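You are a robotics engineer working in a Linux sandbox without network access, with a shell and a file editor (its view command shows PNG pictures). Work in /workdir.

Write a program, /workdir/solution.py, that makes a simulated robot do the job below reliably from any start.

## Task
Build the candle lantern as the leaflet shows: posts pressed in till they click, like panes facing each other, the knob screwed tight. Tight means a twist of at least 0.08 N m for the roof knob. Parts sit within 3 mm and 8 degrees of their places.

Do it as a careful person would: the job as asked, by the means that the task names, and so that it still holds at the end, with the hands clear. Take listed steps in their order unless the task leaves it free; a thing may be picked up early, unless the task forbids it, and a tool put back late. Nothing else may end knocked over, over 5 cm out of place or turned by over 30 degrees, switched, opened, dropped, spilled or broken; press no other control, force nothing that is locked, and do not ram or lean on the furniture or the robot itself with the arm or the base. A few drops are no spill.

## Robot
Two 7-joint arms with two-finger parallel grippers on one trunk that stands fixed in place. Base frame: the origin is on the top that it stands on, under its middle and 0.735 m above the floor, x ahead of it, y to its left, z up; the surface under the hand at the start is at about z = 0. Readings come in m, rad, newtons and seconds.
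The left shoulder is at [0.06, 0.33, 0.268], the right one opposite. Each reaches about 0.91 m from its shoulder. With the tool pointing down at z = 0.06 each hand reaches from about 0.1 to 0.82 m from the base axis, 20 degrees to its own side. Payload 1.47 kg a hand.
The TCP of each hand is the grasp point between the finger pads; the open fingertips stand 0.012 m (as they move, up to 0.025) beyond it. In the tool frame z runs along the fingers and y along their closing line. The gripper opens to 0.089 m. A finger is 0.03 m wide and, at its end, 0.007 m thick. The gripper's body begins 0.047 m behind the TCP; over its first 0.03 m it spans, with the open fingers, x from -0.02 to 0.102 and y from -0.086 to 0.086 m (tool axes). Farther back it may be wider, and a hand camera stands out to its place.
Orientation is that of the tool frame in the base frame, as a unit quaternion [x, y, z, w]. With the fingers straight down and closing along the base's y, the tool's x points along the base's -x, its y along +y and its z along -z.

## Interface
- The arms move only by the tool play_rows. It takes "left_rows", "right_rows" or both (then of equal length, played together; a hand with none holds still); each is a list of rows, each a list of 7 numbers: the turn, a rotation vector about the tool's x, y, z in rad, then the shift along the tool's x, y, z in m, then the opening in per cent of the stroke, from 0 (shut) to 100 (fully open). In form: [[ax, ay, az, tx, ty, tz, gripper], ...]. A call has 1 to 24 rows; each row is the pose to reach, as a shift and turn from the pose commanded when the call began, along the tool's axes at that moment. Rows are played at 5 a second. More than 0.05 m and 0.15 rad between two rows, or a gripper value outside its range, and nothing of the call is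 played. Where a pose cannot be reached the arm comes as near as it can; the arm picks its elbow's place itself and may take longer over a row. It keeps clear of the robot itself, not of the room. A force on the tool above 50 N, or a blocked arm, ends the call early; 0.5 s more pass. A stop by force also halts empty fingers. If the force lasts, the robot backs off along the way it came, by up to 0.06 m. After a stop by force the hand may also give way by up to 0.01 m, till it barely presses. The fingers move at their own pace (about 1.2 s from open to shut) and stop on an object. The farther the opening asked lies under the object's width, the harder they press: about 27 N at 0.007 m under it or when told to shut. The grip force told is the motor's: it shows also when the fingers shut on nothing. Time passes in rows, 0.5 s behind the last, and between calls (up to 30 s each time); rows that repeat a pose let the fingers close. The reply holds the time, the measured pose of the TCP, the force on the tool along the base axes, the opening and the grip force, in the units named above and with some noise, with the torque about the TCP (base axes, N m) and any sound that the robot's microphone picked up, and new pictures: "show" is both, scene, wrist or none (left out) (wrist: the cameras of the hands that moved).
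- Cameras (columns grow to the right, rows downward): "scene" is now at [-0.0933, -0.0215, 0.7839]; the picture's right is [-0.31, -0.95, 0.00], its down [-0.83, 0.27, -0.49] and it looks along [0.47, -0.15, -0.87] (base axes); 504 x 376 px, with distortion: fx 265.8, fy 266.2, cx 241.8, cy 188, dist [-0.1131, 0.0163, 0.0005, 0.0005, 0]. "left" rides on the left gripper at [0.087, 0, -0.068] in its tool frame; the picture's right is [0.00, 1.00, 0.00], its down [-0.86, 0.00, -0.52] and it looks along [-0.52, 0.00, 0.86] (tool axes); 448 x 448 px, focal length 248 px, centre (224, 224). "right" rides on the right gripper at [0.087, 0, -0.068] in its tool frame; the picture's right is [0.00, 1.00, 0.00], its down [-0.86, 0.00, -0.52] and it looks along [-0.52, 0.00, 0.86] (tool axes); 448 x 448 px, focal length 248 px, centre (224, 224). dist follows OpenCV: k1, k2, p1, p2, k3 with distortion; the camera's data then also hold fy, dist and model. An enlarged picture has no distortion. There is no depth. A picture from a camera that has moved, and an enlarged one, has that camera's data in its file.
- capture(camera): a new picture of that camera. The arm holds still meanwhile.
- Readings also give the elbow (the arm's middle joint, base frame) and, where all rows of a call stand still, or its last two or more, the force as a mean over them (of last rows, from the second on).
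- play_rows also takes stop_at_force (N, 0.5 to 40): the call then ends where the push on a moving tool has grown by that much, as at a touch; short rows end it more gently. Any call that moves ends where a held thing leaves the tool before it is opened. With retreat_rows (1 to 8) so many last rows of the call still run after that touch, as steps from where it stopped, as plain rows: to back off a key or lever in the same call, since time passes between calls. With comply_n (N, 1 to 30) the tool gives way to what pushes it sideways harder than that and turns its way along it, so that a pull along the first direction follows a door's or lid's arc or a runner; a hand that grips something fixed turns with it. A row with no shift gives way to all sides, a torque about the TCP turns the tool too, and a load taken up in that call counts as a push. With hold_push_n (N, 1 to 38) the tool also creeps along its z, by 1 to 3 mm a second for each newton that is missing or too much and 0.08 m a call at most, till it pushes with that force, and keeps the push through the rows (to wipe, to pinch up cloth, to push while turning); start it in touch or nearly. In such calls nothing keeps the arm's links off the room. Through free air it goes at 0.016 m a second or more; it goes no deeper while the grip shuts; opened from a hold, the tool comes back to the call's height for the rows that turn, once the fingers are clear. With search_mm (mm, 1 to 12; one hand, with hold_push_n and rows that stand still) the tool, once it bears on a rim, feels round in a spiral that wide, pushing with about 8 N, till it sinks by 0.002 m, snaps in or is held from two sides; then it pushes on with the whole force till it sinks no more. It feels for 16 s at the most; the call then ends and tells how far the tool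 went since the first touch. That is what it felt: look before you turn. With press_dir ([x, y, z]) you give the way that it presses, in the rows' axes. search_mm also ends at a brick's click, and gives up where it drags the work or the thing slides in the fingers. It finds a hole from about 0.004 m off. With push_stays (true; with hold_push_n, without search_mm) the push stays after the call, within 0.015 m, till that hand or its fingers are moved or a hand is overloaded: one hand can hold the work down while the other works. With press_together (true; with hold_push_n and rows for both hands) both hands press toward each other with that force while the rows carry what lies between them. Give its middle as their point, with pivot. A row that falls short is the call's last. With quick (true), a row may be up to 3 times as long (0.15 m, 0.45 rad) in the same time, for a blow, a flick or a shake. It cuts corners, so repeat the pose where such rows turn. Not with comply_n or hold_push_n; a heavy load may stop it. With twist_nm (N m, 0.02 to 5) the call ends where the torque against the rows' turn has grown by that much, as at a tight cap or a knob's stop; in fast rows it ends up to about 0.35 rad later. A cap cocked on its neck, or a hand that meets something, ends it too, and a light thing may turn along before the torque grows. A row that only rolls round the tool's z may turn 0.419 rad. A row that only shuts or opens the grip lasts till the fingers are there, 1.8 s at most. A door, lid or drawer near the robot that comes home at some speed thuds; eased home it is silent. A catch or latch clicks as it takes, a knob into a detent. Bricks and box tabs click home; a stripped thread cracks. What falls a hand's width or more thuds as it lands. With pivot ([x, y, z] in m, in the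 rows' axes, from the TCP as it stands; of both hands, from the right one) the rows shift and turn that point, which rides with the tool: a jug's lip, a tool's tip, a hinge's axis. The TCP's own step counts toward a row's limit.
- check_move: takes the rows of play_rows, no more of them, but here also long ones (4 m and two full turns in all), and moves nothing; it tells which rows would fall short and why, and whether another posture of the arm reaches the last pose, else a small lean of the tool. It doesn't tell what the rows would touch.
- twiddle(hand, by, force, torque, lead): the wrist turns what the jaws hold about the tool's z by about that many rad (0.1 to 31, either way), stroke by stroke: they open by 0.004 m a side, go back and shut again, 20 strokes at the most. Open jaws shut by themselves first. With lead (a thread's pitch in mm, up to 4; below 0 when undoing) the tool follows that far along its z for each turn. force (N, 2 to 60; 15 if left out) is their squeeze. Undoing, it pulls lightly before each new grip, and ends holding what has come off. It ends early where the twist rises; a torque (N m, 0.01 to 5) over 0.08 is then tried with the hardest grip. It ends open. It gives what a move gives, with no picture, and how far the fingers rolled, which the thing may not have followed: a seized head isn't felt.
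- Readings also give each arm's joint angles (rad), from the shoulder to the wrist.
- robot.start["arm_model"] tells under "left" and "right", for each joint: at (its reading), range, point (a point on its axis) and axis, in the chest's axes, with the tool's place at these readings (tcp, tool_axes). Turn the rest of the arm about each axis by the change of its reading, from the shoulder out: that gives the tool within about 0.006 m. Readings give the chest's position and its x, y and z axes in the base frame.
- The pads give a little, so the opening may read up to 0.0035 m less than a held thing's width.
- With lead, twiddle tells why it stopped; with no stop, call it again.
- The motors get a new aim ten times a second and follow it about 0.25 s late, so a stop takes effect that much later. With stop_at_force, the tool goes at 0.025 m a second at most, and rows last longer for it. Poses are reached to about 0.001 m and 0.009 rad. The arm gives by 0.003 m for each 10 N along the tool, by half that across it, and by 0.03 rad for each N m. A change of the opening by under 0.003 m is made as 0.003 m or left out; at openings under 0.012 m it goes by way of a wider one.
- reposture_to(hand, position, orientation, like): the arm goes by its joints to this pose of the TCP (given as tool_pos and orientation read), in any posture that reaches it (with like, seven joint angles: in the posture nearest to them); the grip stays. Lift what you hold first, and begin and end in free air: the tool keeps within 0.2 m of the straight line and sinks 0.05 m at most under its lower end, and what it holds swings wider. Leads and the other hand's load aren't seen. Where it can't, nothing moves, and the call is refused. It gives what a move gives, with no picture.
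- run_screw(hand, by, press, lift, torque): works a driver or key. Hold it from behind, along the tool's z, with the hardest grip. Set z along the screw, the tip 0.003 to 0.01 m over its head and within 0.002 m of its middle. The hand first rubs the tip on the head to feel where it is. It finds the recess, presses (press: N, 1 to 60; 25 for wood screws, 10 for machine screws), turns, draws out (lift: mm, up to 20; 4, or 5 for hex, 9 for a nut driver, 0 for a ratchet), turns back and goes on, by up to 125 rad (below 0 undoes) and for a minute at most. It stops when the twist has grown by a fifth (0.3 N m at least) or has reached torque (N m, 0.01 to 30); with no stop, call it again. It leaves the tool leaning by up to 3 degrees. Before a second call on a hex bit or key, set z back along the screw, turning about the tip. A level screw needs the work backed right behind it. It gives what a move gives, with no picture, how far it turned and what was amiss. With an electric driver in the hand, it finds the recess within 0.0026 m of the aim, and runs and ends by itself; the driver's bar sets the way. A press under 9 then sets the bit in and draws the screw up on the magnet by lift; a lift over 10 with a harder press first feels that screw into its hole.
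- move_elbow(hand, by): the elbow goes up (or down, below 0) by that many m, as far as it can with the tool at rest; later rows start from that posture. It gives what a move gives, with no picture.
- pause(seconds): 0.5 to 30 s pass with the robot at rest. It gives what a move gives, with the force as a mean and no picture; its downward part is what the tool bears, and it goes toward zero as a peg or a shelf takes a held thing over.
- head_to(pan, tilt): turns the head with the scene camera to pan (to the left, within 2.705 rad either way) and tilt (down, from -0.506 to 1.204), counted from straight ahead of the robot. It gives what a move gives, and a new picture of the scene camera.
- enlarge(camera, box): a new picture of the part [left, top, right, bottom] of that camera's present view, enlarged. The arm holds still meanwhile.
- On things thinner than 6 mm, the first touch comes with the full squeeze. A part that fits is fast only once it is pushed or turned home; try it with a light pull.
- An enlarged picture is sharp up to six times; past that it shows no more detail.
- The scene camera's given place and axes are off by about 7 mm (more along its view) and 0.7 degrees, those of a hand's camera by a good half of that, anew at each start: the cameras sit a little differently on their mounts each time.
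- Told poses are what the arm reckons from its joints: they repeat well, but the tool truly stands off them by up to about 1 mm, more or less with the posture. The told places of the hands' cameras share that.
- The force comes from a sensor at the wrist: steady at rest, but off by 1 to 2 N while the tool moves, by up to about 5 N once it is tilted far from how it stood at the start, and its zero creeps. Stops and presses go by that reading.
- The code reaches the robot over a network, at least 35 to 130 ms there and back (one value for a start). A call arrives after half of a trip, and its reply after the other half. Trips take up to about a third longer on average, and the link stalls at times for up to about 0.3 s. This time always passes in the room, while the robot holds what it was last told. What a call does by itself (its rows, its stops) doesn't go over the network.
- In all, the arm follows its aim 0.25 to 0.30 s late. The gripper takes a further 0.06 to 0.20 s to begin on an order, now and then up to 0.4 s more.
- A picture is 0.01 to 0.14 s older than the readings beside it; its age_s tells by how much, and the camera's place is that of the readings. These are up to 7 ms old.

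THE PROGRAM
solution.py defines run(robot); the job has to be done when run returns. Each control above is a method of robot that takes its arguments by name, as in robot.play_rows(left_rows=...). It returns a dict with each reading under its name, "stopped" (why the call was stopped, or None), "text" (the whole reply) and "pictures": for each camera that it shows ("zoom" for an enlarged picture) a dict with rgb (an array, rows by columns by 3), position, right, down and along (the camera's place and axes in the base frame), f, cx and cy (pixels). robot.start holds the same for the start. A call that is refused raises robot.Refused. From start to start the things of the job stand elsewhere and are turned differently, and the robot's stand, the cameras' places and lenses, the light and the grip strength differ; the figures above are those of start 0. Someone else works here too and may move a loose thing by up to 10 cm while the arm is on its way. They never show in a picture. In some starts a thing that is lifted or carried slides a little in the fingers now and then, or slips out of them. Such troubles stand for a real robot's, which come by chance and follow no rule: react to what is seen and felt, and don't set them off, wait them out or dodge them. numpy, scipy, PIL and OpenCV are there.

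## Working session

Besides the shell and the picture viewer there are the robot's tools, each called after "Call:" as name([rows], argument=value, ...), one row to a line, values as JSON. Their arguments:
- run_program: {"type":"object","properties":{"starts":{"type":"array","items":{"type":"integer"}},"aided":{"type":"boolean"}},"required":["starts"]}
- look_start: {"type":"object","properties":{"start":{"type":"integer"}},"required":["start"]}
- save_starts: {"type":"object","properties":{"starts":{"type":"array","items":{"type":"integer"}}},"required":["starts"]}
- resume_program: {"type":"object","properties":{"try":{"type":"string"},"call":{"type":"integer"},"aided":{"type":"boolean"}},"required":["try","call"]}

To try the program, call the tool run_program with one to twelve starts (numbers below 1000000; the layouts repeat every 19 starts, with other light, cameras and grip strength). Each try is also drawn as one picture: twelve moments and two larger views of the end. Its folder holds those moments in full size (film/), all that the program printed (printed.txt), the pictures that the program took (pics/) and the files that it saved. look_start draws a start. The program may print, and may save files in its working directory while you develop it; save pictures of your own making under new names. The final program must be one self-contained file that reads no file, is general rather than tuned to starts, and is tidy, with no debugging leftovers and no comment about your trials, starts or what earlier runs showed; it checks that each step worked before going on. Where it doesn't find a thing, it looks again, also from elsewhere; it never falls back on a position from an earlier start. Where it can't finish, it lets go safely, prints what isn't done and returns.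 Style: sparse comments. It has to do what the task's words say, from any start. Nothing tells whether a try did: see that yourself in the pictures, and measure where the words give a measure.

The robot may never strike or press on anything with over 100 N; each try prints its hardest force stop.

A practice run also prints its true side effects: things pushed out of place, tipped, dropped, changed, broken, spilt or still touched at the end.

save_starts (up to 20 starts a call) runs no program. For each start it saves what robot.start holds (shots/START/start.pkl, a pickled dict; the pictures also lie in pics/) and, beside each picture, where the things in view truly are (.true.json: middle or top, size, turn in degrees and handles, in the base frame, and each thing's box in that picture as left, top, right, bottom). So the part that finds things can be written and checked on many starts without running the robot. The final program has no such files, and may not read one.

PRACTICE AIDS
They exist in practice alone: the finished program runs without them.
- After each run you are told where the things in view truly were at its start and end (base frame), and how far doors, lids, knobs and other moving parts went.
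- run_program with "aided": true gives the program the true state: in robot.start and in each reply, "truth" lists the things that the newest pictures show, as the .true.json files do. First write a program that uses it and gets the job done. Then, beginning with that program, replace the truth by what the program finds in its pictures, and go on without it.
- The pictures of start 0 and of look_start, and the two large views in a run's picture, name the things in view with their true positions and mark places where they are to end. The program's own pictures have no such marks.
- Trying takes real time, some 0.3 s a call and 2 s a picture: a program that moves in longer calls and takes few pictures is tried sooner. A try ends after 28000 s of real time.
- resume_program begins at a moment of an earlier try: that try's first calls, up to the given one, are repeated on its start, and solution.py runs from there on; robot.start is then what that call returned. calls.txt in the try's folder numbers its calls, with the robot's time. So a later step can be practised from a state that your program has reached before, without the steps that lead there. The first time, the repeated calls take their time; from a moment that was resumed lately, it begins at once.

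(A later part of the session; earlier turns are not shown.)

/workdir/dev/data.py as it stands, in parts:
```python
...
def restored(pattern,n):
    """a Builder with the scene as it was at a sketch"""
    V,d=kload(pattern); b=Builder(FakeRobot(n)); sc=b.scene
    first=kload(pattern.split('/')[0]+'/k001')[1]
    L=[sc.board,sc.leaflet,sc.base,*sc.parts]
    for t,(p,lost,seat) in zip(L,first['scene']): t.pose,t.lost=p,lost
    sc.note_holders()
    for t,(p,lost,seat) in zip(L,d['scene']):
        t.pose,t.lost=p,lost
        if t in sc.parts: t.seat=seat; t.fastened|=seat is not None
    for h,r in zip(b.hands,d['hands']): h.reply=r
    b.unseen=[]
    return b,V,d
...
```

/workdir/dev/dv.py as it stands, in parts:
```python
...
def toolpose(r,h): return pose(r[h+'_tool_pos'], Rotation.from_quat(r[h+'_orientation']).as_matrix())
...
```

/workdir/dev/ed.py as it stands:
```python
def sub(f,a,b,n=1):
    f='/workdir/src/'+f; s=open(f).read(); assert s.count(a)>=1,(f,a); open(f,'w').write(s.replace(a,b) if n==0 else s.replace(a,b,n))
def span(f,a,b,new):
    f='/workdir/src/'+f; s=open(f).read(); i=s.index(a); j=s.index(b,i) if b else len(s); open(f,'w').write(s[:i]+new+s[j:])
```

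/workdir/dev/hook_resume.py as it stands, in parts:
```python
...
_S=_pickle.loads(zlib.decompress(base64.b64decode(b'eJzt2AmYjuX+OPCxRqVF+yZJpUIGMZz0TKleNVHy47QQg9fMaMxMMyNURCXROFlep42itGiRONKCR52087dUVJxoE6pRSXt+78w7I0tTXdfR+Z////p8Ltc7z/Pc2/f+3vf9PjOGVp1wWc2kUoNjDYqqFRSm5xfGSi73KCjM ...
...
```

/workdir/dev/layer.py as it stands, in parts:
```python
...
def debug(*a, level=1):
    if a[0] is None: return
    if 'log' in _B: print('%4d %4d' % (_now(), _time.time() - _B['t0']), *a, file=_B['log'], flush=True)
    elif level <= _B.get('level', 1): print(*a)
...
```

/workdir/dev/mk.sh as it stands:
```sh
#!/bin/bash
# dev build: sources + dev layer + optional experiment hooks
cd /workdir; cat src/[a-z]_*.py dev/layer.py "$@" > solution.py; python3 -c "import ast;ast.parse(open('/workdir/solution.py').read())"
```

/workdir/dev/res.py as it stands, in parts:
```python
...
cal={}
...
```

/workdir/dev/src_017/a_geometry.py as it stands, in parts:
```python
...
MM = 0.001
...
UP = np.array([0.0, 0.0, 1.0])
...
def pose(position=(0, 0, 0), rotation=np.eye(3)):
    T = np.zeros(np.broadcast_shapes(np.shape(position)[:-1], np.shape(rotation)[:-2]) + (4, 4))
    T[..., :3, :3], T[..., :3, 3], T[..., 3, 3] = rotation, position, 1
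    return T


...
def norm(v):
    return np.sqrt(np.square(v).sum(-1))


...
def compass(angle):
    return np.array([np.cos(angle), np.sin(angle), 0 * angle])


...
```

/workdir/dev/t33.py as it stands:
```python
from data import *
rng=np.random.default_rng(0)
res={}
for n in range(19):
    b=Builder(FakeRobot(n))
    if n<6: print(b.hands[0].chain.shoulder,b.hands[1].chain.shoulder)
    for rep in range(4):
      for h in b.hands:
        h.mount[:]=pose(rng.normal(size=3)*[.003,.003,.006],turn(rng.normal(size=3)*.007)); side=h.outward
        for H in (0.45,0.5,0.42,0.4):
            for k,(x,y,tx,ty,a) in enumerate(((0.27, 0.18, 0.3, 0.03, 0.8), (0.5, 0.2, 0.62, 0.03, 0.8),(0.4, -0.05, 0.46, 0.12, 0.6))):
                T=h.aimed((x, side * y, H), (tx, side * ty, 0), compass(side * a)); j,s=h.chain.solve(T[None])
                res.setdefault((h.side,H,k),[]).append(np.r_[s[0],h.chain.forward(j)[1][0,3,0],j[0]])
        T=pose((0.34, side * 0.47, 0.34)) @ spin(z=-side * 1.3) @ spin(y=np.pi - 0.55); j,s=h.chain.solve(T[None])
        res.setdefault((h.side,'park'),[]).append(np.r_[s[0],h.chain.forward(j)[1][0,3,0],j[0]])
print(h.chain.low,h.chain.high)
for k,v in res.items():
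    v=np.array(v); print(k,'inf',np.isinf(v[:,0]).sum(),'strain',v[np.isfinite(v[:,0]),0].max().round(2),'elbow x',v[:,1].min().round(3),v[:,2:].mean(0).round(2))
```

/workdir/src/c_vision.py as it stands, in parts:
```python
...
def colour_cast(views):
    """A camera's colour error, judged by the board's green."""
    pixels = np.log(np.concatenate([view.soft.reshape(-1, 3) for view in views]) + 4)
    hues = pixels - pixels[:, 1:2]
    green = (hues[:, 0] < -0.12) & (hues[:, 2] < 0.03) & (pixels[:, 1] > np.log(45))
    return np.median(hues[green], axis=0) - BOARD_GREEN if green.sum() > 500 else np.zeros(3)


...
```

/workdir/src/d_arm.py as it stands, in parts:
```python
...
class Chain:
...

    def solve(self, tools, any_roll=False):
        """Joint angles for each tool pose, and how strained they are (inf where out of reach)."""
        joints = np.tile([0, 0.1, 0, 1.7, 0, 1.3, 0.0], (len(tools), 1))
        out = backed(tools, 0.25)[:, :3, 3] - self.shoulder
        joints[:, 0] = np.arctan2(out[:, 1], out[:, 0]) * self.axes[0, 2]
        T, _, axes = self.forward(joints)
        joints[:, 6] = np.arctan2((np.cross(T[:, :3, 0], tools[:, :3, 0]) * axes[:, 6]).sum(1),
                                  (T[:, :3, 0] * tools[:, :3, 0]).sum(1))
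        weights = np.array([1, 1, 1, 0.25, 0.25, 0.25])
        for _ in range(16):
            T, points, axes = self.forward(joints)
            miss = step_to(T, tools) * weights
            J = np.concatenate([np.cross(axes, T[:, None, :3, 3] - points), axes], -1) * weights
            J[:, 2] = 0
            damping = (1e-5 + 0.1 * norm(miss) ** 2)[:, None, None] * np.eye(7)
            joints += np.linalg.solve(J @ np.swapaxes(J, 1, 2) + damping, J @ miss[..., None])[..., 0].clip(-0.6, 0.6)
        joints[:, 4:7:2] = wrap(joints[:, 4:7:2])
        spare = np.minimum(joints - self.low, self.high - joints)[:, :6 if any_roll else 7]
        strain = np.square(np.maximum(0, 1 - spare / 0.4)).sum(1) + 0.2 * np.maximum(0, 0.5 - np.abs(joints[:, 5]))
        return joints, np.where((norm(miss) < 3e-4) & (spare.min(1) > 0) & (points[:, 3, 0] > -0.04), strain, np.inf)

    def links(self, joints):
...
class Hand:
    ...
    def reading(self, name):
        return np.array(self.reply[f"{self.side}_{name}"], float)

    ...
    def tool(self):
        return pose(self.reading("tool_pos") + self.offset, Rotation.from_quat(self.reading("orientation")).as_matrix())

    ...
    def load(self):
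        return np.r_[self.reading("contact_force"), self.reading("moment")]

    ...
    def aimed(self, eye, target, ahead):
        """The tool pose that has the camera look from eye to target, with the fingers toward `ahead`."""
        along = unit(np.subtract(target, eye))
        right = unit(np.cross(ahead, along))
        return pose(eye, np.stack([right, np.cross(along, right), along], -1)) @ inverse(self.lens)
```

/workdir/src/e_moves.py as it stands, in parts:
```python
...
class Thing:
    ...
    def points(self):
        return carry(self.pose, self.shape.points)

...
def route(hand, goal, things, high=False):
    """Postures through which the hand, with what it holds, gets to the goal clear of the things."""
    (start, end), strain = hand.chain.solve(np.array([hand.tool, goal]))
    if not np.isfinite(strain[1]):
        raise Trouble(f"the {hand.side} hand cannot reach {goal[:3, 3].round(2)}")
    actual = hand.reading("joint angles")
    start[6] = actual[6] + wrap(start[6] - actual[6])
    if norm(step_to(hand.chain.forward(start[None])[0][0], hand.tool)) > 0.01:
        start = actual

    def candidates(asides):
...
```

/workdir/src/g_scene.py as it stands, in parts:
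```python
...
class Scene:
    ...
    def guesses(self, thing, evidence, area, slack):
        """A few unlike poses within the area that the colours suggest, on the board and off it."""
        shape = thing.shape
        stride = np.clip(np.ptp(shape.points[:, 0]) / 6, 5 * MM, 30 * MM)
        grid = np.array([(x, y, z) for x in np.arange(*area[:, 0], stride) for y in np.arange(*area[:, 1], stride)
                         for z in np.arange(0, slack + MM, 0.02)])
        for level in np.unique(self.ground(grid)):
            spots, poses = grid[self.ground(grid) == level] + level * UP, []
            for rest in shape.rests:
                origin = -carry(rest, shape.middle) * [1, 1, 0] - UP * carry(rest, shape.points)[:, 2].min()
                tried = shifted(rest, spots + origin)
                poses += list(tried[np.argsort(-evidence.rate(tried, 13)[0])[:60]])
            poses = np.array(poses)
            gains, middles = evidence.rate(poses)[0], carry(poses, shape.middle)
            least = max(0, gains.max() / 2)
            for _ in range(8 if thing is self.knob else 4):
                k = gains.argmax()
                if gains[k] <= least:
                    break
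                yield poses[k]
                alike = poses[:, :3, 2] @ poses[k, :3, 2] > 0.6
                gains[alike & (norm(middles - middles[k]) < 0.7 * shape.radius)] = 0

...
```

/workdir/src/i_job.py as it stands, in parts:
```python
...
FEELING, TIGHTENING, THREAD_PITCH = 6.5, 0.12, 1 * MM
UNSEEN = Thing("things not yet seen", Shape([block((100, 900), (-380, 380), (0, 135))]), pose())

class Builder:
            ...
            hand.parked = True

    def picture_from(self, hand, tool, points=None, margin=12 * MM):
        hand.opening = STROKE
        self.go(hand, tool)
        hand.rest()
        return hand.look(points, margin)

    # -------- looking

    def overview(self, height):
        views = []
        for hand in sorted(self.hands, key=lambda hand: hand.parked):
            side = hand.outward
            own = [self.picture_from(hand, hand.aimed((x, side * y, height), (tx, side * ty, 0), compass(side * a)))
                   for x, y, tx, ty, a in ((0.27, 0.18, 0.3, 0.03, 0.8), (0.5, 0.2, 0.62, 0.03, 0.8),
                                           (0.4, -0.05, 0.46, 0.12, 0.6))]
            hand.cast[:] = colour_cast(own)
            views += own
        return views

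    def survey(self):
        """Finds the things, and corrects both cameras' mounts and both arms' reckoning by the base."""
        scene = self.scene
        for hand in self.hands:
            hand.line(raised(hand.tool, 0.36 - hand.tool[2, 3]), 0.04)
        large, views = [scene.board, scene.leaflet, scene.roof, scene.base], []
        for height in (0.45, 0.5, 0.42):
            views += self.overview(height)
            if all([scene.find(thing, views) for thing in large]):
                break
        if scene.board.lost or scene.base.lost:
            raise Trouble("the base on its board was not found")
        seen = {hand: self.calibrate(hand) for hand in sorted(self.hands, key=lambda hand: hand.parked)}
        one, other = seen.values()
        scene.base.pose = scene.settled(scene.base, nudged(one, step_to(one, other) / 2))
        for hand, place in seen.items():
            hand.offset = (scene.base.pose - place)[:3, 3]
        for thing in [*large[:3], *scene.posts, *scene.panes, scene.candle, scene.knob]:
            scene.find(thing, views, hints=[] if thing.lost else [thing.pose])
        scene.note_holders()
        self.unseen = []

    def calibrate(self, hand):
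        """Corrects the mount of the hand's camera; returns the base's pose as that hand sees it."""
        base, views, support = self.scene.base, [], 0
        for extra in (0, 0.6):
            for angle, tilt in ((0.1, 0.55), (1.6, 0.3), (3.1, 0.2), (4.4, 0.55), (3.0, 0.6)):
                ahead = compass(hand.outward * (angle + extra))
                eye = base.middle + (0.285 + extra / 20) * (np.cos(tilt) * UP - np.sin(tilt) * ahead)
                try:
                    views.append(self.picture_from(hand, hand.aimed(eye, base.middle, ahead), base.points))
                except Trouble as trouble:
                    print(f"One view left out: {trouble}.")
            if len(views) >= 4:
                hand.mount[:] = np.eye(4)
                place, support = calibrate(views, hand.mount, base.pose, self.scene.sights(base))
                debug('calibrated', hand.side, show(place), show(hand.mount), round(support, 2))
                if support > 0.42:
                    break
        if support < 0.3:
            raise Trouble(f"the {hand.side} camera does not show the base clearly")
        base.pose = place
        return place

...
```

```bash
cd /workdir && python3 - <<'E'
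import sys; sys.path.insert(0,'dev')
from ed import *
sub('d_arm.py','''    def solve(self, tools, any_roll=False):
        """Joint angles for each tool pose, and how strained they are (inf where out of reach)."""''','''    def solve(self, tools, any_roll=False, lenient=False):
        """Joint angles for each tool pose, and how strained they are (inf where out of reach)."""''')
sub('d_arm.py','''        return joints, np.where((norm(miss) < 3e-4) & (spare.min(1) > 0) & (points[:, 3, 0] > -0.04), strain, np.inf)
''','''        allowed = (spare.min(1) > -0.05 * lenient) & (points[:, 3, 0] > -0.04 - 0.015 * lenient)
        return joints, np.where((norm(miss) < 3e-4) & allowed, strain, np.inf)
''')
sub('e_moves.py','hand.chain.solve(np.array([hand.tool, goal]))','hand.chain.solve(np.array([hand.tool, goal]), lenient=True)')
sub('d_arm.py','''        return pose(self.reading("tool_pos") + self.offset, Rotation.from_quat(self.reading("orientation")).as_matrix())''',
'''        rotation = Rotation.from_quat(self.reading("orientation")).as_matrix()
        return pose(self.reading("tool_pos") + self.offset, rotation)''')
sub('g_scene.py','''        grid = np.array([(x, y, z) for x in np.arange(*area[:, 0], stride) for y in np.arange(*area[:, 1], stride)
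                         for z in np.arange(0, slack + MM, 0.02)])
''','''        xs, ys = (np.arange(low, high + MM, stride) for low, high in area.T)
        grid = np.array(list(itertools.product(xs, ys, np.arange(0, slack + MM, 0.02))))
''')
span('i_job.py','    # -------- looking','    def survey','''    # -------- looking

    def pictures(self, hand, aims, points=None):
        """Pictures for those of the aims, each (eye, target, ahead), that the hand can get to."""
        views = []
        for aim in aims:
            try:
                views.append(self.picture_from(hand, hand.aimed(*aim), points))
            except Trouble as trouble:
                print(f"One view left out: {trouble}.")
                debug('TROUBLE view', trouble)
        return views

    def overview(self, height):
        views = []
        for hand in sorted(self.hands, key=lambda hand: hand.parked):
            side = hand.outward
            own = self.pictures(hand, [((x, side * y, height), (tx, side * ty, 0), compass(side * a))
                                       for x, y, tx, ty, a in OVERVIEW_AIMS])
            if own:
                hand.cast[:] = colour_cast(own)
            views += own
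        return views

''')
sub('i_job.py','''UNSEEN = Thing(''','''OVERVIEW_AIMS = ((0.29, 0.18, 0.31, 0.03, 0.8), (0.5, 0.2, 0.62, 0.03, 0.8), (0.4, -0.05, 0.46, 0.12, 0.6))
UNSEEN = Thing(''')
sub('i_job.py','for height in (0.45, 0.5, 0.42):','for height in (0.45, 0.48, 0.42):')
span('i_job.py','            for angle, tilt in ((0.1, 0.55)','            if len(views) >= 4','''            aims = []
            for angle, tilt in ((0.1, 0.55), (1.6, 0.3), (3.1, 0.2), (4.4, 0.55), (3.0, 0.6)):
                ahead = compass(hand.outward * (angle + extra))
                eye = base.middle + (0.285 + extra / 20) * (np.cos(tilt) * UP - np.sin(tilt) * ahead)
                aims.append((eye, base.middle, ahead))
            views += self.pictures(hand, aims, base.points)
''')
E
cd dev; sed -i 's/for H in (0.45,0.5,0.42,0.4)/for H in (0.45,0.48,0.42,0.4)/; s/enumerate(((0.27.*0.6))):/enumerate(OVERVIEW_AIMS):/' t33.py; python3 t33.py | tail -27 | cut -c1-75; cat res.py; cd ..; grep -n "One view" runs/0{16,17,20,21}*/printed.txt | head
```

```text
[-2.9543 -1.9246 -2.9543  0.7    -2.9543 -1.5581 -2.8043] [2.9543 1.9595 2.
('left', 0.45, 0) inf 0 strain 0.06 elbow x -0.024 [-0.01 -0.44  0.    2.25
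('left', 0.45, 1) inf 0 strain 0.24 elbow x 0.161 [-0.04  0.2   0.    1.57 
('left', 0.45, 2) inf 0 strain 0.09 elbow x 0.188 [ 0.62  0.42  0.    1.07 
('left', 0.48, 0) inf 0 strain 0.01 elbow x -0.023 [-0.01 -0.44  0.    2.17
('left', 0.48, 1) inf 0 strain 0.11 elbow x 0.164 [-0.05  0.21  0.    1.47 
('left', 0.48, 2) inf 0 strain 0.61 elbow x 0.197 [ 0.61  0.47  0.    0.91 
('left', 0.42, 0) inf 0 strain 0.15 elbow x -0.021 [-0.   -0.43  0.    2.33
('left', 0.42, 1) inf 0 strain 0.43 elbow x 0.161 [-0.04  0.2   0.    1.65 
('left', 0.42, 2) inf 0 strain 0.0 elbow x 0.183 [ 0.63  0.39  0.    1.19  
('left', 0.4, 0) inf 0 strain 0.25 elbow x -0.018 [ 0.   -0.41  0.    2.38 
('left', 0.4, 1) inf 0 strain 0.6 elbow x 0.162 [-0.04  0.2   0.    1.7   0
('left', 0.4, 2) inf 0 strain 0.0 elbow x 0.181 [ 0.64  0.38  0.    1.25  0
('left', 'park') inf 0 strain 0.0 elbow x 0.018 [-0.83 -0.39  0.    2.15  0
('right', 0.45, 0) inf 0 strain 0.06 elbow x -0.023 [-0.   -0.44  0.    2.2
('right', 0.45, 1) inf 0 strain 0.25 elbow x 0.163 [-0.04  0.2   0.    1.57
('right', 0.45, 2) inf 0 strain 0.1 elbow x 0.185 [ 0.62  0.42  0.    1.07 
('right', 0.48, 0) inf 0 strain 0.01 elbow x -0.024 [-0.01 -0.44  0.    2.1
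('right', 0.48, 1) inf 0 strain 0.12 elbow x 0.165 [-0.05  0.21  0.    1.47
('right', 0.48, 2) inf 0 strain 0.65 elbow x 0.193 [ 0.61  0.47  0.    0.91
('right', 0.42, 0) inf 0 strain 0.15 elbow x -0.02 [ 0.   -0.43  0.    2.33
('right', 0.42, 1) inf 0 strain 0.45 elbow x 0.162 [-0.04  0.2   0.    1.66
('right', 0.42, 2) inf 0 strain 0.0 elbow x 0.18 [ 0.63  0.39  0.    1.19  
('right', 0.4, 0) inf 0 strain 0.25 elbow x -0.015 [ 0.01 -0.41  0.    2.38
('right', 0.4, 1) inf 0 strain 0.63 elbow x 0.163 [-0.04  0.2   0.    1.71 
('right', 0.4, 2) inf 0 strain 0.0 elbow x 0.179 [ 0.64  0.38  0.    1.26  
('right', 'park') inf 0 strain 0.0 elbow x 0.017 [-0.83 -0.39  0.    2.15  
"""res.py RUN SKETCH: writes dev/hook_resume.py, which restores the scene as it was at that sketch"""
import sys,base64,zlib
from data import *
run_,k=sys.argv[1:3]; n=int(run_.split('start')[1])
S=pickle.load(open(f'/workdir/shots/{n}/start.pkl','rb'))
for p in S['pictures'].values(): p['rgb']=np.zeros_like(p['rgb'])
cal={}
for f in sorted(glob.glob(f'/workdir/runs/{run_}/k*.pkl')):
    d=pickle.load(open(f,'rb'))
    for v in d['views']:
        for side,h in zip(('left','right'),d['hands']):
            if norm(toolpose(h,side)[:3,3]-v['tool'][:3,3])<1e-6 and (h['time']==max(x['time'] for x in d['hands'])): cal.setdefault(side,(v['mount'],v['cast']))
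print(list(cal))
st=dict(start=S,cal=cal,first=kload(run_+'/k001')[1]['scene'],scene=kload(run_+'/'+k)[1]['scene'])
open('/workdir/dev/hook_resume.py','w').write('''
import base64,zlib
_S=_pickle.loads(zlib.decompress(base64.b64decode(%r)))
_run=run
class _Proxy:
    def __init__(s,r): s.r=r; s.start=_S['start']
    def __getattr__(s,n): return getattr(s.r,n)
def run(robot):
    def hook(b):
        sc=b.scene; L=[sc.board,sc.leaflet,sc.base,*sc.parts]
        for t,(p,lost,seat) in zip(L,_S['first']): t.pose,t.lost=p,lost
        sc.note_holders()
        for t,(p,lost,seat) in zip(L,_S['scene']):
            t.pose,t.lost=p,lost
            if t in sc.parts: t.seat=seat; t.fastened|=seat is not None
        for h in b.hands:
            h.reply={**h.reply,**robot.start}; h.mount[:],h.cast[:]=_S['cal'][h.side]
        b.unseen=[]; b.survey=lambda:None; attempt=b.attempt
        b.attempt=lambda part: attempt(part) if part.seat is None else None
    _B['hook']=hook
    _run(_Proxy(robot))
''' % base64.b64encode(zlib.compress(pickle.dumps(st))))
```

Call:
save_starts(starts=[60])

```text
shots/60: start.pkl, pics/000_scene.true.json, pics/000_right.true.json, pics/000_left.true.json
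```

```bash
cd /workdir/dev && python3 - <<'E'
s=open('res.py').read()
s=s.replace("""<1e-6 and (h['time']==max(x['time'] for x in d['hands'])): cal.setdefault(side,(v['mount'],v['cast']))""","""<6e-3 and (h['time']==max(x['time'] for x in d['hands'])): cal.setdefault(side,(v['mount'],v['cast'],v['tool'][:3,3]-toolpose(h,side)[:3,3]))""")
s=s.replace("h.mount[:],h.cast[:]=_S['cal'][h.side]","h.mount[:],h.cast[:],h.offset=_S['cal'][h.side]")
s=s.replace("if norm(toolpose(h,side)[:3,3]-v['tool'][:3,3])<6e-3 and (h['time']==max(x['time'] for x in d['hands']))","if norm(toolpose(h,side)[:3,3]-v['tool'][:3,3])<6e-3 and (h['time']>=max(x['time'] for x in d['hands'])-0.8)")
s=s.replace("print(list(cal))","print({k:v[2] for k,v in cal.items()})")
open('res.py','w').write(s)
s=open('data.py').read()
s=s.replace("    for h,r in zip(b.hands,d['hands']): h.reply=r\n","    for h,r in zip(b.hands,d['hands']): h.reply=r\n")
open('data.py','w').write(s)
E
python3 res.py 021_start60 k014; cd ..; dev/mk.sh dev/hook_resume.py; grep -a calibrated runs/021_start60/log.txt
```

```text
{'right': array([-0.0003, -0.0002, -0.0004])}
  79   72 calibrated right p [460.6 -30.1   9.4] rv [-0.  -0.   0.1] p [ 2.7  4.4 15.3] rv [0.1 0.5 0.2] 0.56
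 122  113 calibrated left p [460.  -30.5   8.4] rv [-0. -0.  0.] p [ 0.5 -1.   1.4] rv [ 0.7 -0.4 -0.2] 0.63
```

```bash
cd /workdir/dev && ls ../runs/021_start60/k*.pkl; python3 - <<'E'
from data import *
for f in sorted(glob.glob('/workdir/runs/021_start60/k*hand_post.pkl')):
    d=pickle.load(open(f,'rb')); print(f,len(d['views']),[h['time'] for h in d['hands']])
    for v in d['views']: print(v['tool'][:3,3],[toolpose(h,s)[:3,3] for s,h in zip(('left','right'),d['hands'])])
E
```

```text
../runs/021_start60/k001_find_candle.pkl
../runs/021_start60/k002_confirm_candle.pkl
../runs/021_start60/k003_hand_candle.pkl
../runs/021_start60/k004_confirm_candle.pkl
../runs/021_start60/k005_find_post.pkl
../runs/021_start60/k006_confirm_post.pkl
../runs/021_start60/k007_hand_post.pkl
../runs/021_start60/k008_confirm_post.pkl
../runs/021_start60/k009_find_post.pkl
../runs/021_start60/k010_confirm_post.pkl
../runs/021_start60/k011_hand_post.pkl
../runs/021_start60/k012_confirm_post.pkl
../runs/021_start60/k013_find_post.pkl
../runs/021_start60/k014_confirm_post.pkl
/workdir/runs/021_start60/k007_hand_post.pkl 3 [162.6, 238.5]
[0.5029 0.0113 0.1444] [array([0.3383, 0.4698, 0.3387]), array([0.5032, 0.0115, 0.1448])]
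[0.5029 0.0113 0.1444] [array([0.3383, 0.4698, 0.3387]), array([0.5032, 0.0115, 0.1448])]
[0.3386 0.47   0.3393] [array([0.3383, 0.4698, 0.3387]), array([0.5032, 0.0115, 0.1448])]
/workdir/runs/021_start60/k011_hand_post.pkl 3 [162.6, 290.2]
[0.4189 0.0117 0.1445] [array([0.3383, 0.4698, 0.3387]), array([0.4192, 0.0119, 0.1449])]
[0.4189 0.0117 0.1445] [array([0.3383, 0.4698, 0.3387]), array([0.4192, 0.0119, 0.1449])]
[0.3386 0.47   0.3393] [array([0.3383, 0.4698, 0.3387]), array([0.4192, 0.0119, 0.1449])]
```

```bash
cd /workdir/dev && sed -i "s/ and (h\['time'\]>=max(x\['time'\] for x in d\['hands'\])-0.8)//" res.py && python3 res.py 021_start60 k014; cd ..; dev/mk.sh dev/hook_resume.py
```

```text
{'right': array([-0.0003, -0.0002, -0.0004]), 'left': array([0.0003, 0.0002, 0.0006])}
```

Call:
resume_program(try="021_start60", call=185, aided=true)

```text
start 60: the program ran to its end; ended at 1014 s after 427 calls; force stops 0; side effects: none; picture: runs/023_start60/film.png
truly, at the start (base frame, m): red candle middle [0.229, 0.196, 0.009], turned -53.0 degrees; orange lantern pane middle [0.62, -0.092, 0.059], turned 0.0 degrees; orange lantern pane middle [0.735, 0.038, 0.059], turned 0.0 degrees; white lantern pane middle [0.735, -0.092, 0.059], turned 0.0 degrees; white lantern pane middle [0.62, 0.038, 0.059], turned 0.0 degrees; lantern roof middle [0.2, -0.08, 0.035], turned 0.0 degrees; lantern post middle [0.16, 0.055, 0.071], turned 0.0 degrees; lantern post middle [0.22, 0.055, 0.071], turned 0.0 degrees; lantern post middle [0.28, 0.055, 0.071], turned 0.0 degrees; lantern post middle [0.34, 0.055, 0.071], turned 0.0 degrees; roof knob middle [0.325, -0.13, 0.025], turned 0.0 degrees; lantern base middle [0.46, -0.03, 0.022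], turned 0.0 degrees; green work board middle [0.46, -0.02, 0.014], turned 0.0 degrees
truly, at the end (base frame, m): red candle middle [0.46, -0.03, 0.04], turned -84.0 degrees; orange lantern pane middle [0.62, -0.092, 0.059], turned 0.0 degrees; orange lantern pane middle [0.735, 0.038, 0.059], turned 0.0 degrees; white lantern pane middle [0.735, -0.092, 0.059], turned 0.0 degrees; white lantern pane middle [0.62, 0.038, 0.059], turned 0.0 degrees; lantern roof middle [0.2, -0.08, 0.035], turned 0.0 degrees; lantern post middle [0.16, 0.055, 0.071], turned 0.0 degrees; lantern post middle [0.418, 0.013, 0.078], turned 0.0 degrees; lantern post middle [0.501, 0.012, 0.081], turned 0.0 degrees; lantern post middle [0.499, -0.072, 0.085], turned 90.0 degrees; roof knob middle [0.325, -0.13, 0.025], turned 0.0 degrees
Trying again: no hand can get at the post.
Trying again: no hand can get at the post.
Trying again: the fingers met something on their way to the post.
Trying again: the fingers met something on their way to the post.
Trying again: the post did not click.
Trying again: the fingers met something on their way to the post.
Trying again: the post did not click.
Trying again: the post did not click.
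Trying again: the post did not click.
Trying again: the fingers met something on their way to the post.
Stopped: the post could not be fitted.
Not done: post, post, orange pane, orange pane, white pane, white pane, roof, knob.
```

```bash
cd /workdir && grep -av " find \|feel\|  hold\|sketch\|  plans\|  press\|ease" runs/023_start60/log.txt | sed -e 's/  */ /g' | cut -c1-175 | head -90; ls runs/023_start60 | grep jpg | tr '\n' ' '
```

```text
 335 0 PART candle 
 335 0 PART post 
 335 0 PART post 
 335 0 PART post 
 347 11 found post p [328.2 23.6 20.8] rv [41. 86.5 81.1] support 0.32 TRUE off [-17.1 -11.1 -0.3] tilt 99
 347 11 seat post True off [-90.4 95.9 0. ] turned 86.1
 347 12 plan post right cost 3.50 STAGE p [ 0. 23.4 103.4] rv [ 90.6 -90.6 52.5] -> base p [ 42. -42. 8.] rv [ 0. 0. 180.]
 354 18 confirm post moved 1.0 support 0.27 p [328.3 23.6 21.3] rv [40.8 87. 81.3]
 359 22 at grasp [-0.17 -0.46 0.68 -0.13 0.19 -0.29] [ 0. 0.1 0.1 -0.01 0. 0.01]
 361 26 gripped 0.0184 22.1 [ 0. 0.1 2.5 0.02 -0.06 0.01]
 373 45 in hand post [ 0.86 0.62 0.84 0.47 -10.6 0.7 2.3 -0.69 -0.42] support 0.33 0.33
 373 45 guide [-0.12 -0.91 -0.09 0. -0. 0.11] support 0.51 p [460.7 -30.8 9. ] rv [0. 0. 0.3]
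 384 59 lowered [ 0.44 -0.09 -9.98 0.01 -0.19 0.01] [ 0.2 0.1 0.1 -0.02 0.01 0.02] 
 423 100 found post p [543.6 -17.3 81.1] rv [101.4 -62.1 -29. ] support 0.17 TRUE off [ -2.2 -11.2 -17.9] tilt 40
 441 117 found post p [507.2 -3.3 108. ] rv [112.1 -93. 34.3] support 0.55 TRUE off [ 5.5 -4.9 -10. ] tilt 40
 441 117 seat post True off [ 4.7 69.3 82. ] turned 140.1
 441 117 TROUBLE no hand can get at the post
 450 127 found post p [506.3 0.5 112.7] rv [138.2 -26.1 9.9] support 0.38 TRUE off [ 4.6 -0.9 -5.4] tilt 40
 450 127 seat post True off [ 3.8 73. 86.7] turned 141.0
 450 128 TROUBLE no hand can get at the post
 460 137 found post p [506.2 7. 113.5] rv [139.2 -18.4 7.2] support 0.48 TRUE off [ 4.5 5.5 -4.6] tilt 40
 460 137 seat post True off [ 3.7 79.5 87.5] turned 140.6
 460 137 plan post right cost 7.67 STAGE p [ 0. 27. 90.] rv [ 69.3 -69.3 69.3] -> base p [ 42. -42. 8.] rv [ 0. 0. 180.]
 466 144 confirm post moved 1.2 support 0.48 p [506.5 6. 113.6] rv [139.2 -18. 7.2]
 471 148 at grasp [-0.04 0.31 -0.09 0.29 -0.12 -0.16] [ 0.1 -0.3 -0.1 0.04 0.01 0.02]
 473 152 gripped 0.0196 27.2 [-3.8 -0.6 0.8 0.08 0.27 0.25]
 486 177 in hand post [ 0.32 -0.38 -3.01 -1.15 -3.65 -0.38 0.93 0.51 -0.56] support 0.48 0.48
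 486 177 guide [ 1.32 0.1 0.12 -0. -0. 0.12] support 0.40 p [462. -30.7 9.1] rv [ 0. -0. 0.4]
 493 190 BLOCKED 8.6 [-0.1 0.8 5.7 0.14 -0.03 0.02] [-0.007 0.012 0. ]
 497 199 BLOCKED 8.6 [-0.8 -1.2 6.8 0.02 0.01 0.01] [-0.8 -1.2 0. ]
 502 207 BLOCKED 8.3 [-0.6 -1. 6.3 0.03 -0.01 0. ] [-0.6 -1. 0. ]
 506 216 BLOCKED 8.4 [-0.4 -0.6 4.2 -0.01 0. 0. ] [-0.009 0.014 0. ]
 510 226 BLOCKED 8.3 [-0.6 -0.9 6.3 0.05 0.02 0.03] [-0.6 -0.9 0. ]
 514 234 BLOCKED 8.5 [-1.4 -0.5 6.8 0.07 0.07 0.01] [-1.4 -0.5 0. ]
 518 244 BLOCKED 8.5 [-1.2 -1.8 7.9 -0.02 0.04 0.02] [-1.2 -1.8 0. ]
 522 253 BLOCKED 8.6 [-1. -1.1 8.1 0.07 0.04 0.03] [-1. -1.1 0. ]
 526 260 in hand post [-0.92 0.22 -3.71 -0.22 -3.3 -0.51 5.97 0.47 -0.05] support 0.47 0.47
 526 260 guide [ 0.19 0.52 -0.02 -0. 0. 0.04] support 0.41 p [462.2 -30.2 9.1] rv [0. 0. 0.5]
 534 271 lowered [-0.39 0.11 2.29 0.25 0.05 0.13] [-1.3 -1.4 5.5 -0.05 0.06 0.01] 
 553 291 found post p [502.4 -73.9 17.1] rv [ 3.6 -0. -178.5] support 0.55 TRUE off [ 0. 0.1 -7.9] tilt 178
 553 291 seat post True off [-2.1 -2. 0. ] turned 2.5
 553 291 plan post right cost -0.00 final p [-0. -0. 75.] rv [-127.3 127.3 0. ] -> base p [ 42. -42. 8.] rv [ 0. 0. 180.]
 559 295 confirm post moved 1.2 support 0.40 p [503. -74.8 17.5] rv [ 4. -0.1 -178.6]
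 567 302 TROUBLE the fingers met something on their way to the post
 610 333 found post p [160. 54.5 10. ] rv [ 0.1 -0. 0.8] support 0.35 TRUE off [-0. -0.7 -1. ] tilt 0
 610 334 found orange pane p [621.6 -91.1 9.8] rv [ 1.5 -1.2 0.3] support 0.51 TRUE off [ 0.6 -0.4 0.3] tilt 2
 610 334 found orange pane p [735.5 39.5 10.5] rv [ 1.8 -1.2 0.2] support 0.51 TRUE off [114.5 129.9 1. ] tilt 2
 610 334 found white pane p [621.1 39.7 10.3] rv [ 2.1 -0.8 -0.5] support 0.58 TRUE off [ 0.5 -0. 0.7] tilt 2
 610 334 found white pane p [736.2 -90.1 10.1] rv [ 1.8 -0.7 -0.1] support 0.42 TRUE off [0.7 0.4 0.6] tilt 2
 610 335 found roof p [200.3 -80.5 9.8] rv [0.1 0.3 0.1] support 0.55 TRUE off [ 0.5 -0.5 0.8] tilt 0
 610 337 found knob p [ 324.6 -132. 9.6] rv [-3.2 2.2 -6.6] support 0.51 TRUE off [ 0.3 -1.1 0.1] tilt 0
 610 343 found post p [502.2 -73.7 17.2] rv [ 0.1 -2. 0.8] support 0.33 TRUE off [ 0.2 0.2 -7.8] tilt 178
 632 358 found post p [503.4 -73.5 18.8] rv [ 0. -2.7 1.9] support 0.67 TRUE off [ 0.6 0.4 -6.2] tilt 178
 632 358 seat post True off [-1.1 -1.6 0. ] turned 3.1
 632 358 plan post left cost -0.10 final p [ 0. -0. 75.] rv [-180. 0. 0.] -> base p [ 42. -42. 8.] rv [0. 0. 0.]
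 638 363 confirm post moved 1.2 support 0.42 p [502.3 -73.7 18.8] rv [-0.1 -2.4 1.7]
 646 370 TROUBLE the fingers met something on their way to the post
 657 380 found post p [502.7 -73.7 20.6] rv [-0.1 -2.4 1.4] support 0.61 TRUE off [ 0.1 0.4 -4.5] tilt 178
 657 380 seat post True off [-1.9 -1.8 0. ] turned 2.6
 657 380 plan post left cost -0.18 final p [-0. -0. 75.] rv [-127.3 127.3 0. ] -> base p [ 42. -42. 8.] rv [0. 0. 0.]
 663 384 confirm post moved 0.4 support 0.45 p [502.6 -73.3 20.3] rv [ 0.1 -2.4 1.5]
 669 389 at grasp [-0.54 0.73 -3.66 0.2 0.32 -0.06] [ 0.1 -0.1 3.8 0.07 0.01 -0.02]
 671 393 gripped 0.018 21.9 [-0.8 -0.8 4.3 0.04 0.06 -0.02]
 675 401 in hand post [-0.05 -0.06 -0.01 0.3 0.5 0.01 0.66 0.4 0.72] support 0.45 0.45
 675 401 guide [-0.91 0.63 0.23 -0. -0. -0.29] support 0.47 p [461.3 -29.5 9.3] rv [ 0. -0. 0.2]
 685 414 lowered [-0.12 0.02 2.48 -0.09 -0.06 0.23] [-1.7 1.7 5.5 0.06 0.08 0.02] 
 706 460 TROUBLE the post did not click
 715 469 found post p [503.4 -70.5 19.6] rv [-0.1 -2.4 0.4] support 0.66 TRUE off [ 0.9 0.6 -5.5] tilt 178
 715 469 seat post True off [0. 0.9 0. ] turned 2.4
 715 469 plan post left cost -0.15 final p [-0. -0. 75.] rv [-127.3 127.3 0. ] -> base p [ 42. -42. 8.] rv [0. 0. 0.]
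 721 474 confirm post moved 0.4 support 0.43 p [503.3 -70.3 19.5] rv [-0.2 -2.4 0.4]
 729 482 TROUBLE the fingers met something on their way to the post
 772 515 found post p [159.3 54.5 10.7] rv [0.2 0.3 0.2] support 0.36 TRUE off [-0.3 -0.7 -0.3] tilt 0
 772 516 found orange pane p [621.6 -90.9 9.7] rv [ 1.8 -1.1 0.1] support 0.52 TRUE off [ 0.7 -0.4 0.2] tilt 2
 772 516 found orange pane p [736. 39.3 10.6] rv [ 1.8 -1.4 0.2] support 0.53 TRUE off [114.8 129.7 1.1] tilt 2
 772 516 found white pane p [621.1 39.6 10. ] rv [ 2.1 -0.8 -0.4] support 0.56 TRUE off [ 0.4 -0.2 0.5] tilt 2
 772 517 found white pane p [736.5 -90.4 9.9] rv [ 1.8 -0.8 -0.2] support 0.42 TRUE off [0.7 0.1 0.4] tilt 2
 772 518 found roof p [200.2 -80.5 9.6] rv [0.1 0.3 0.1] support 0.58 TRUE off [ 0.4 -0.6 0.6] tilt 0
 772 520 found knob p [ 324.8 -132.1 9.5] rv [ -3.1 1.3 -11.3] support 0.52 TRUE off [ 0.2 -1.3 -0. ] tilt 0
 772 528 found post p [502.9 -70.7 17.5] rv [-0.1 -2.1 0.4] support 0.32 TRUE off [ 0.7 0.4 -7.5] tilt 178
 796 546 found post p [502.8 -70.1 24.3] rv [ 0.2 -2.5 0.7] support 0.60 TRUE off [ 0.3 0.7 -0.8] tilt 178
 796 546 seat post True off [-0.5 1.3 0. ] turned 2.5
 796 547 plan post right cost -0.05 final p [ 0. -0. 75.] rv [-180. 0. 0.] -> base p [ 42. -42. 8.] rv [0. 0. 0.]
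 802 552 confirm post moved 0.7 support 0.43 p [502.7 -70.5 24.3] rv [ 0.1 -2.6 -0.1]
 809 557 at grasp [-0.52 -0.17 -0.49 0.25 -0.08 0.24] [-0.1 0. 0.1 0.01 -0.02 0.01]
 811 560 gripped 0.018 22.3 [-0.3 0.1 0. 0. -0.05 0.01]
 830 608 TROUBLE the post did not click
 840 618 found post p [501.6 -71.4 21.2] rv [ 0.2 -2.5 0. ] support 0.60 TRUE off [ 1. 0.4 -3.9] tilt 178
 840 618 seat post True off [-1.8 -0. 0. ] turned 2.5
 840 618 plan post right cost -0.00 final p [ 0. 0. 75.] rv [127.3 127.3 -0. ] -> base p [ 42. -42. 8.] rv [0. 0. 0.]
k001_find_post.jpg k002_confirm_post.jpg k003_hand_post.jpg k004_find_post.jpg k005_find_post.jpg k006_find_post.jpg k007_find_post.jpg k008_find_post.jpg k009_confirm_post.jpg k010_hand_post.jpg k011_hand_post.jpg k012_find_post.jpg k013_confirm_post.jpg k014_find_post.jpg k015_confirm_post.jpg k016_find_post.jpg k017_confirm_post.jpg k018_hand_post.jpg k019_find_post.jpg k020_confirm_post.jpg k021_find_post.jpg k022_confirm_post.jpg k023_find_post.jpg k024_confirm_post.jpg k025_find_post.jpg k026_confirm_post.jpg k027_find_post.jpg k028_confirm_post.jpg 
```

View /workdir/runs/023_start60/film.png

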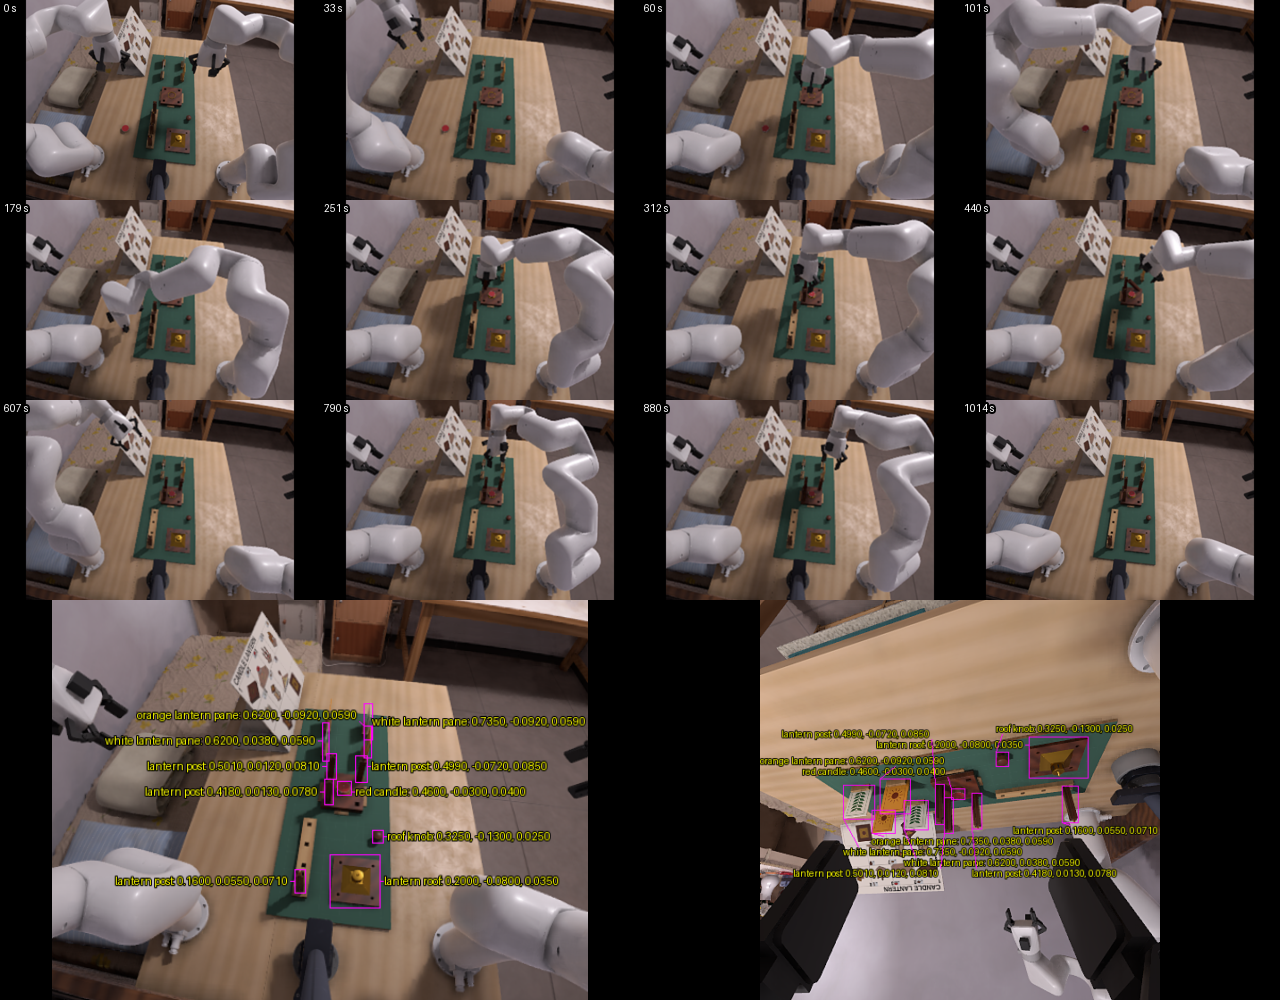

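```bash
cd /workdir && awk '$1<=347' runs/023_start60/log.txt | grep -a " find " | sed -e 's/  */ /g' | cut -c1-150; python3 -c "
import cv2,numpy as np
a=[cv2.imread('runs/023_start60/'+f+'.jpg') for f in ('k001_find_post','k002_confirm_post','k003_hand_post')]
cv2.imwrite('v/a.png',np.vstack([np.hstack(a[:2]),a[2]]))"
```

```text
 347 11 find post p [338.5 51.4 10.7] rv [-3. 0.8 -0.7] gain -1775 ratio -0.77 support 0.07
 347 11 find post p [393.8 40.9 17.1] rv [ 70.8 -68.6 -70.4] gain 515 ratio 0.33 support 0.18
 347 11 find post p [397.6 50.4 21.5] rv [ 70.4 -67. -73.5] gain 935 ratio 0.92 support 0.15
 347 11 find post p [325.9 37.9 19. ] rv [64.1 78.7 78.6] gain 1160 ratio 0.87 support 0.18
 347 11 find post p [328.2 23.6 20.8] rv [41. 86.5 81.1] gain 463 ratio 0.27 support 0.32
 347 11 find post p [272.5 46.2 14.3] rv [70.3 68.9 70.2] gain 851 ratio 0.79 support 0.20
 347 11 find post p [324.8 34.2 23.7] rv [56.7 82. 78.6] gain 998 ratio 0.70 support 0.17
```

View /workdir/v/a.png

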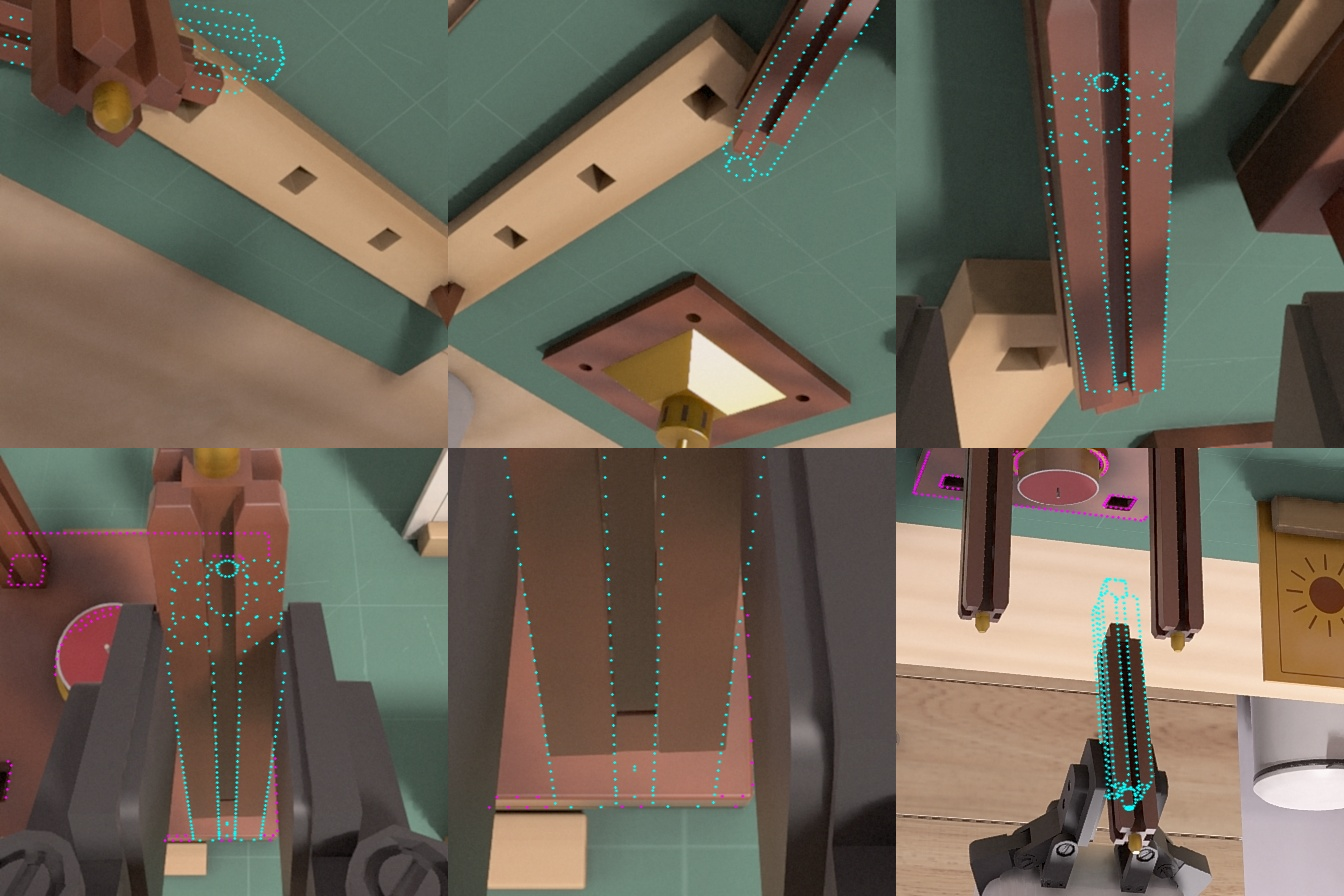

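```bash
cd /workdir && cp -r src dev/src_023 && python3 -c "
import cv2,numpy as np
a=[cv2.imread('runs/023_start60/'+f+'.jpg') for f in ('k006_find_post','k008_find_post','k012_find_post')]
print([x.shape for x in a])
cv2.imwrite('v/a.png',np.vstack([x[:,:896] for x in a]))"; grep -a "found post.*TRUE" runs/0{13,14,15,16,17,20,21}*/log.txt | awk '$NF>8' | sed -e 's/  */ /g' | cut -c1-170
```

```text
[(448, 896, 3), (448, 896, 3), (448, 896, 3)]
runs/016_start31/log.txt: 236 442 found post p [325. 8.8 18.4] rv [89.3 4.1 0.2] support 0.44 TRUE off [-0.1 0.9 1.1] tilt 90
runs/016_start31/log.txt: 263 465 found post p [325.3 8.5 18.3] rv [90.1 2.4 1.8] support 0.77 TRUE off [0.1 0.6 0.2] tilt 90
```

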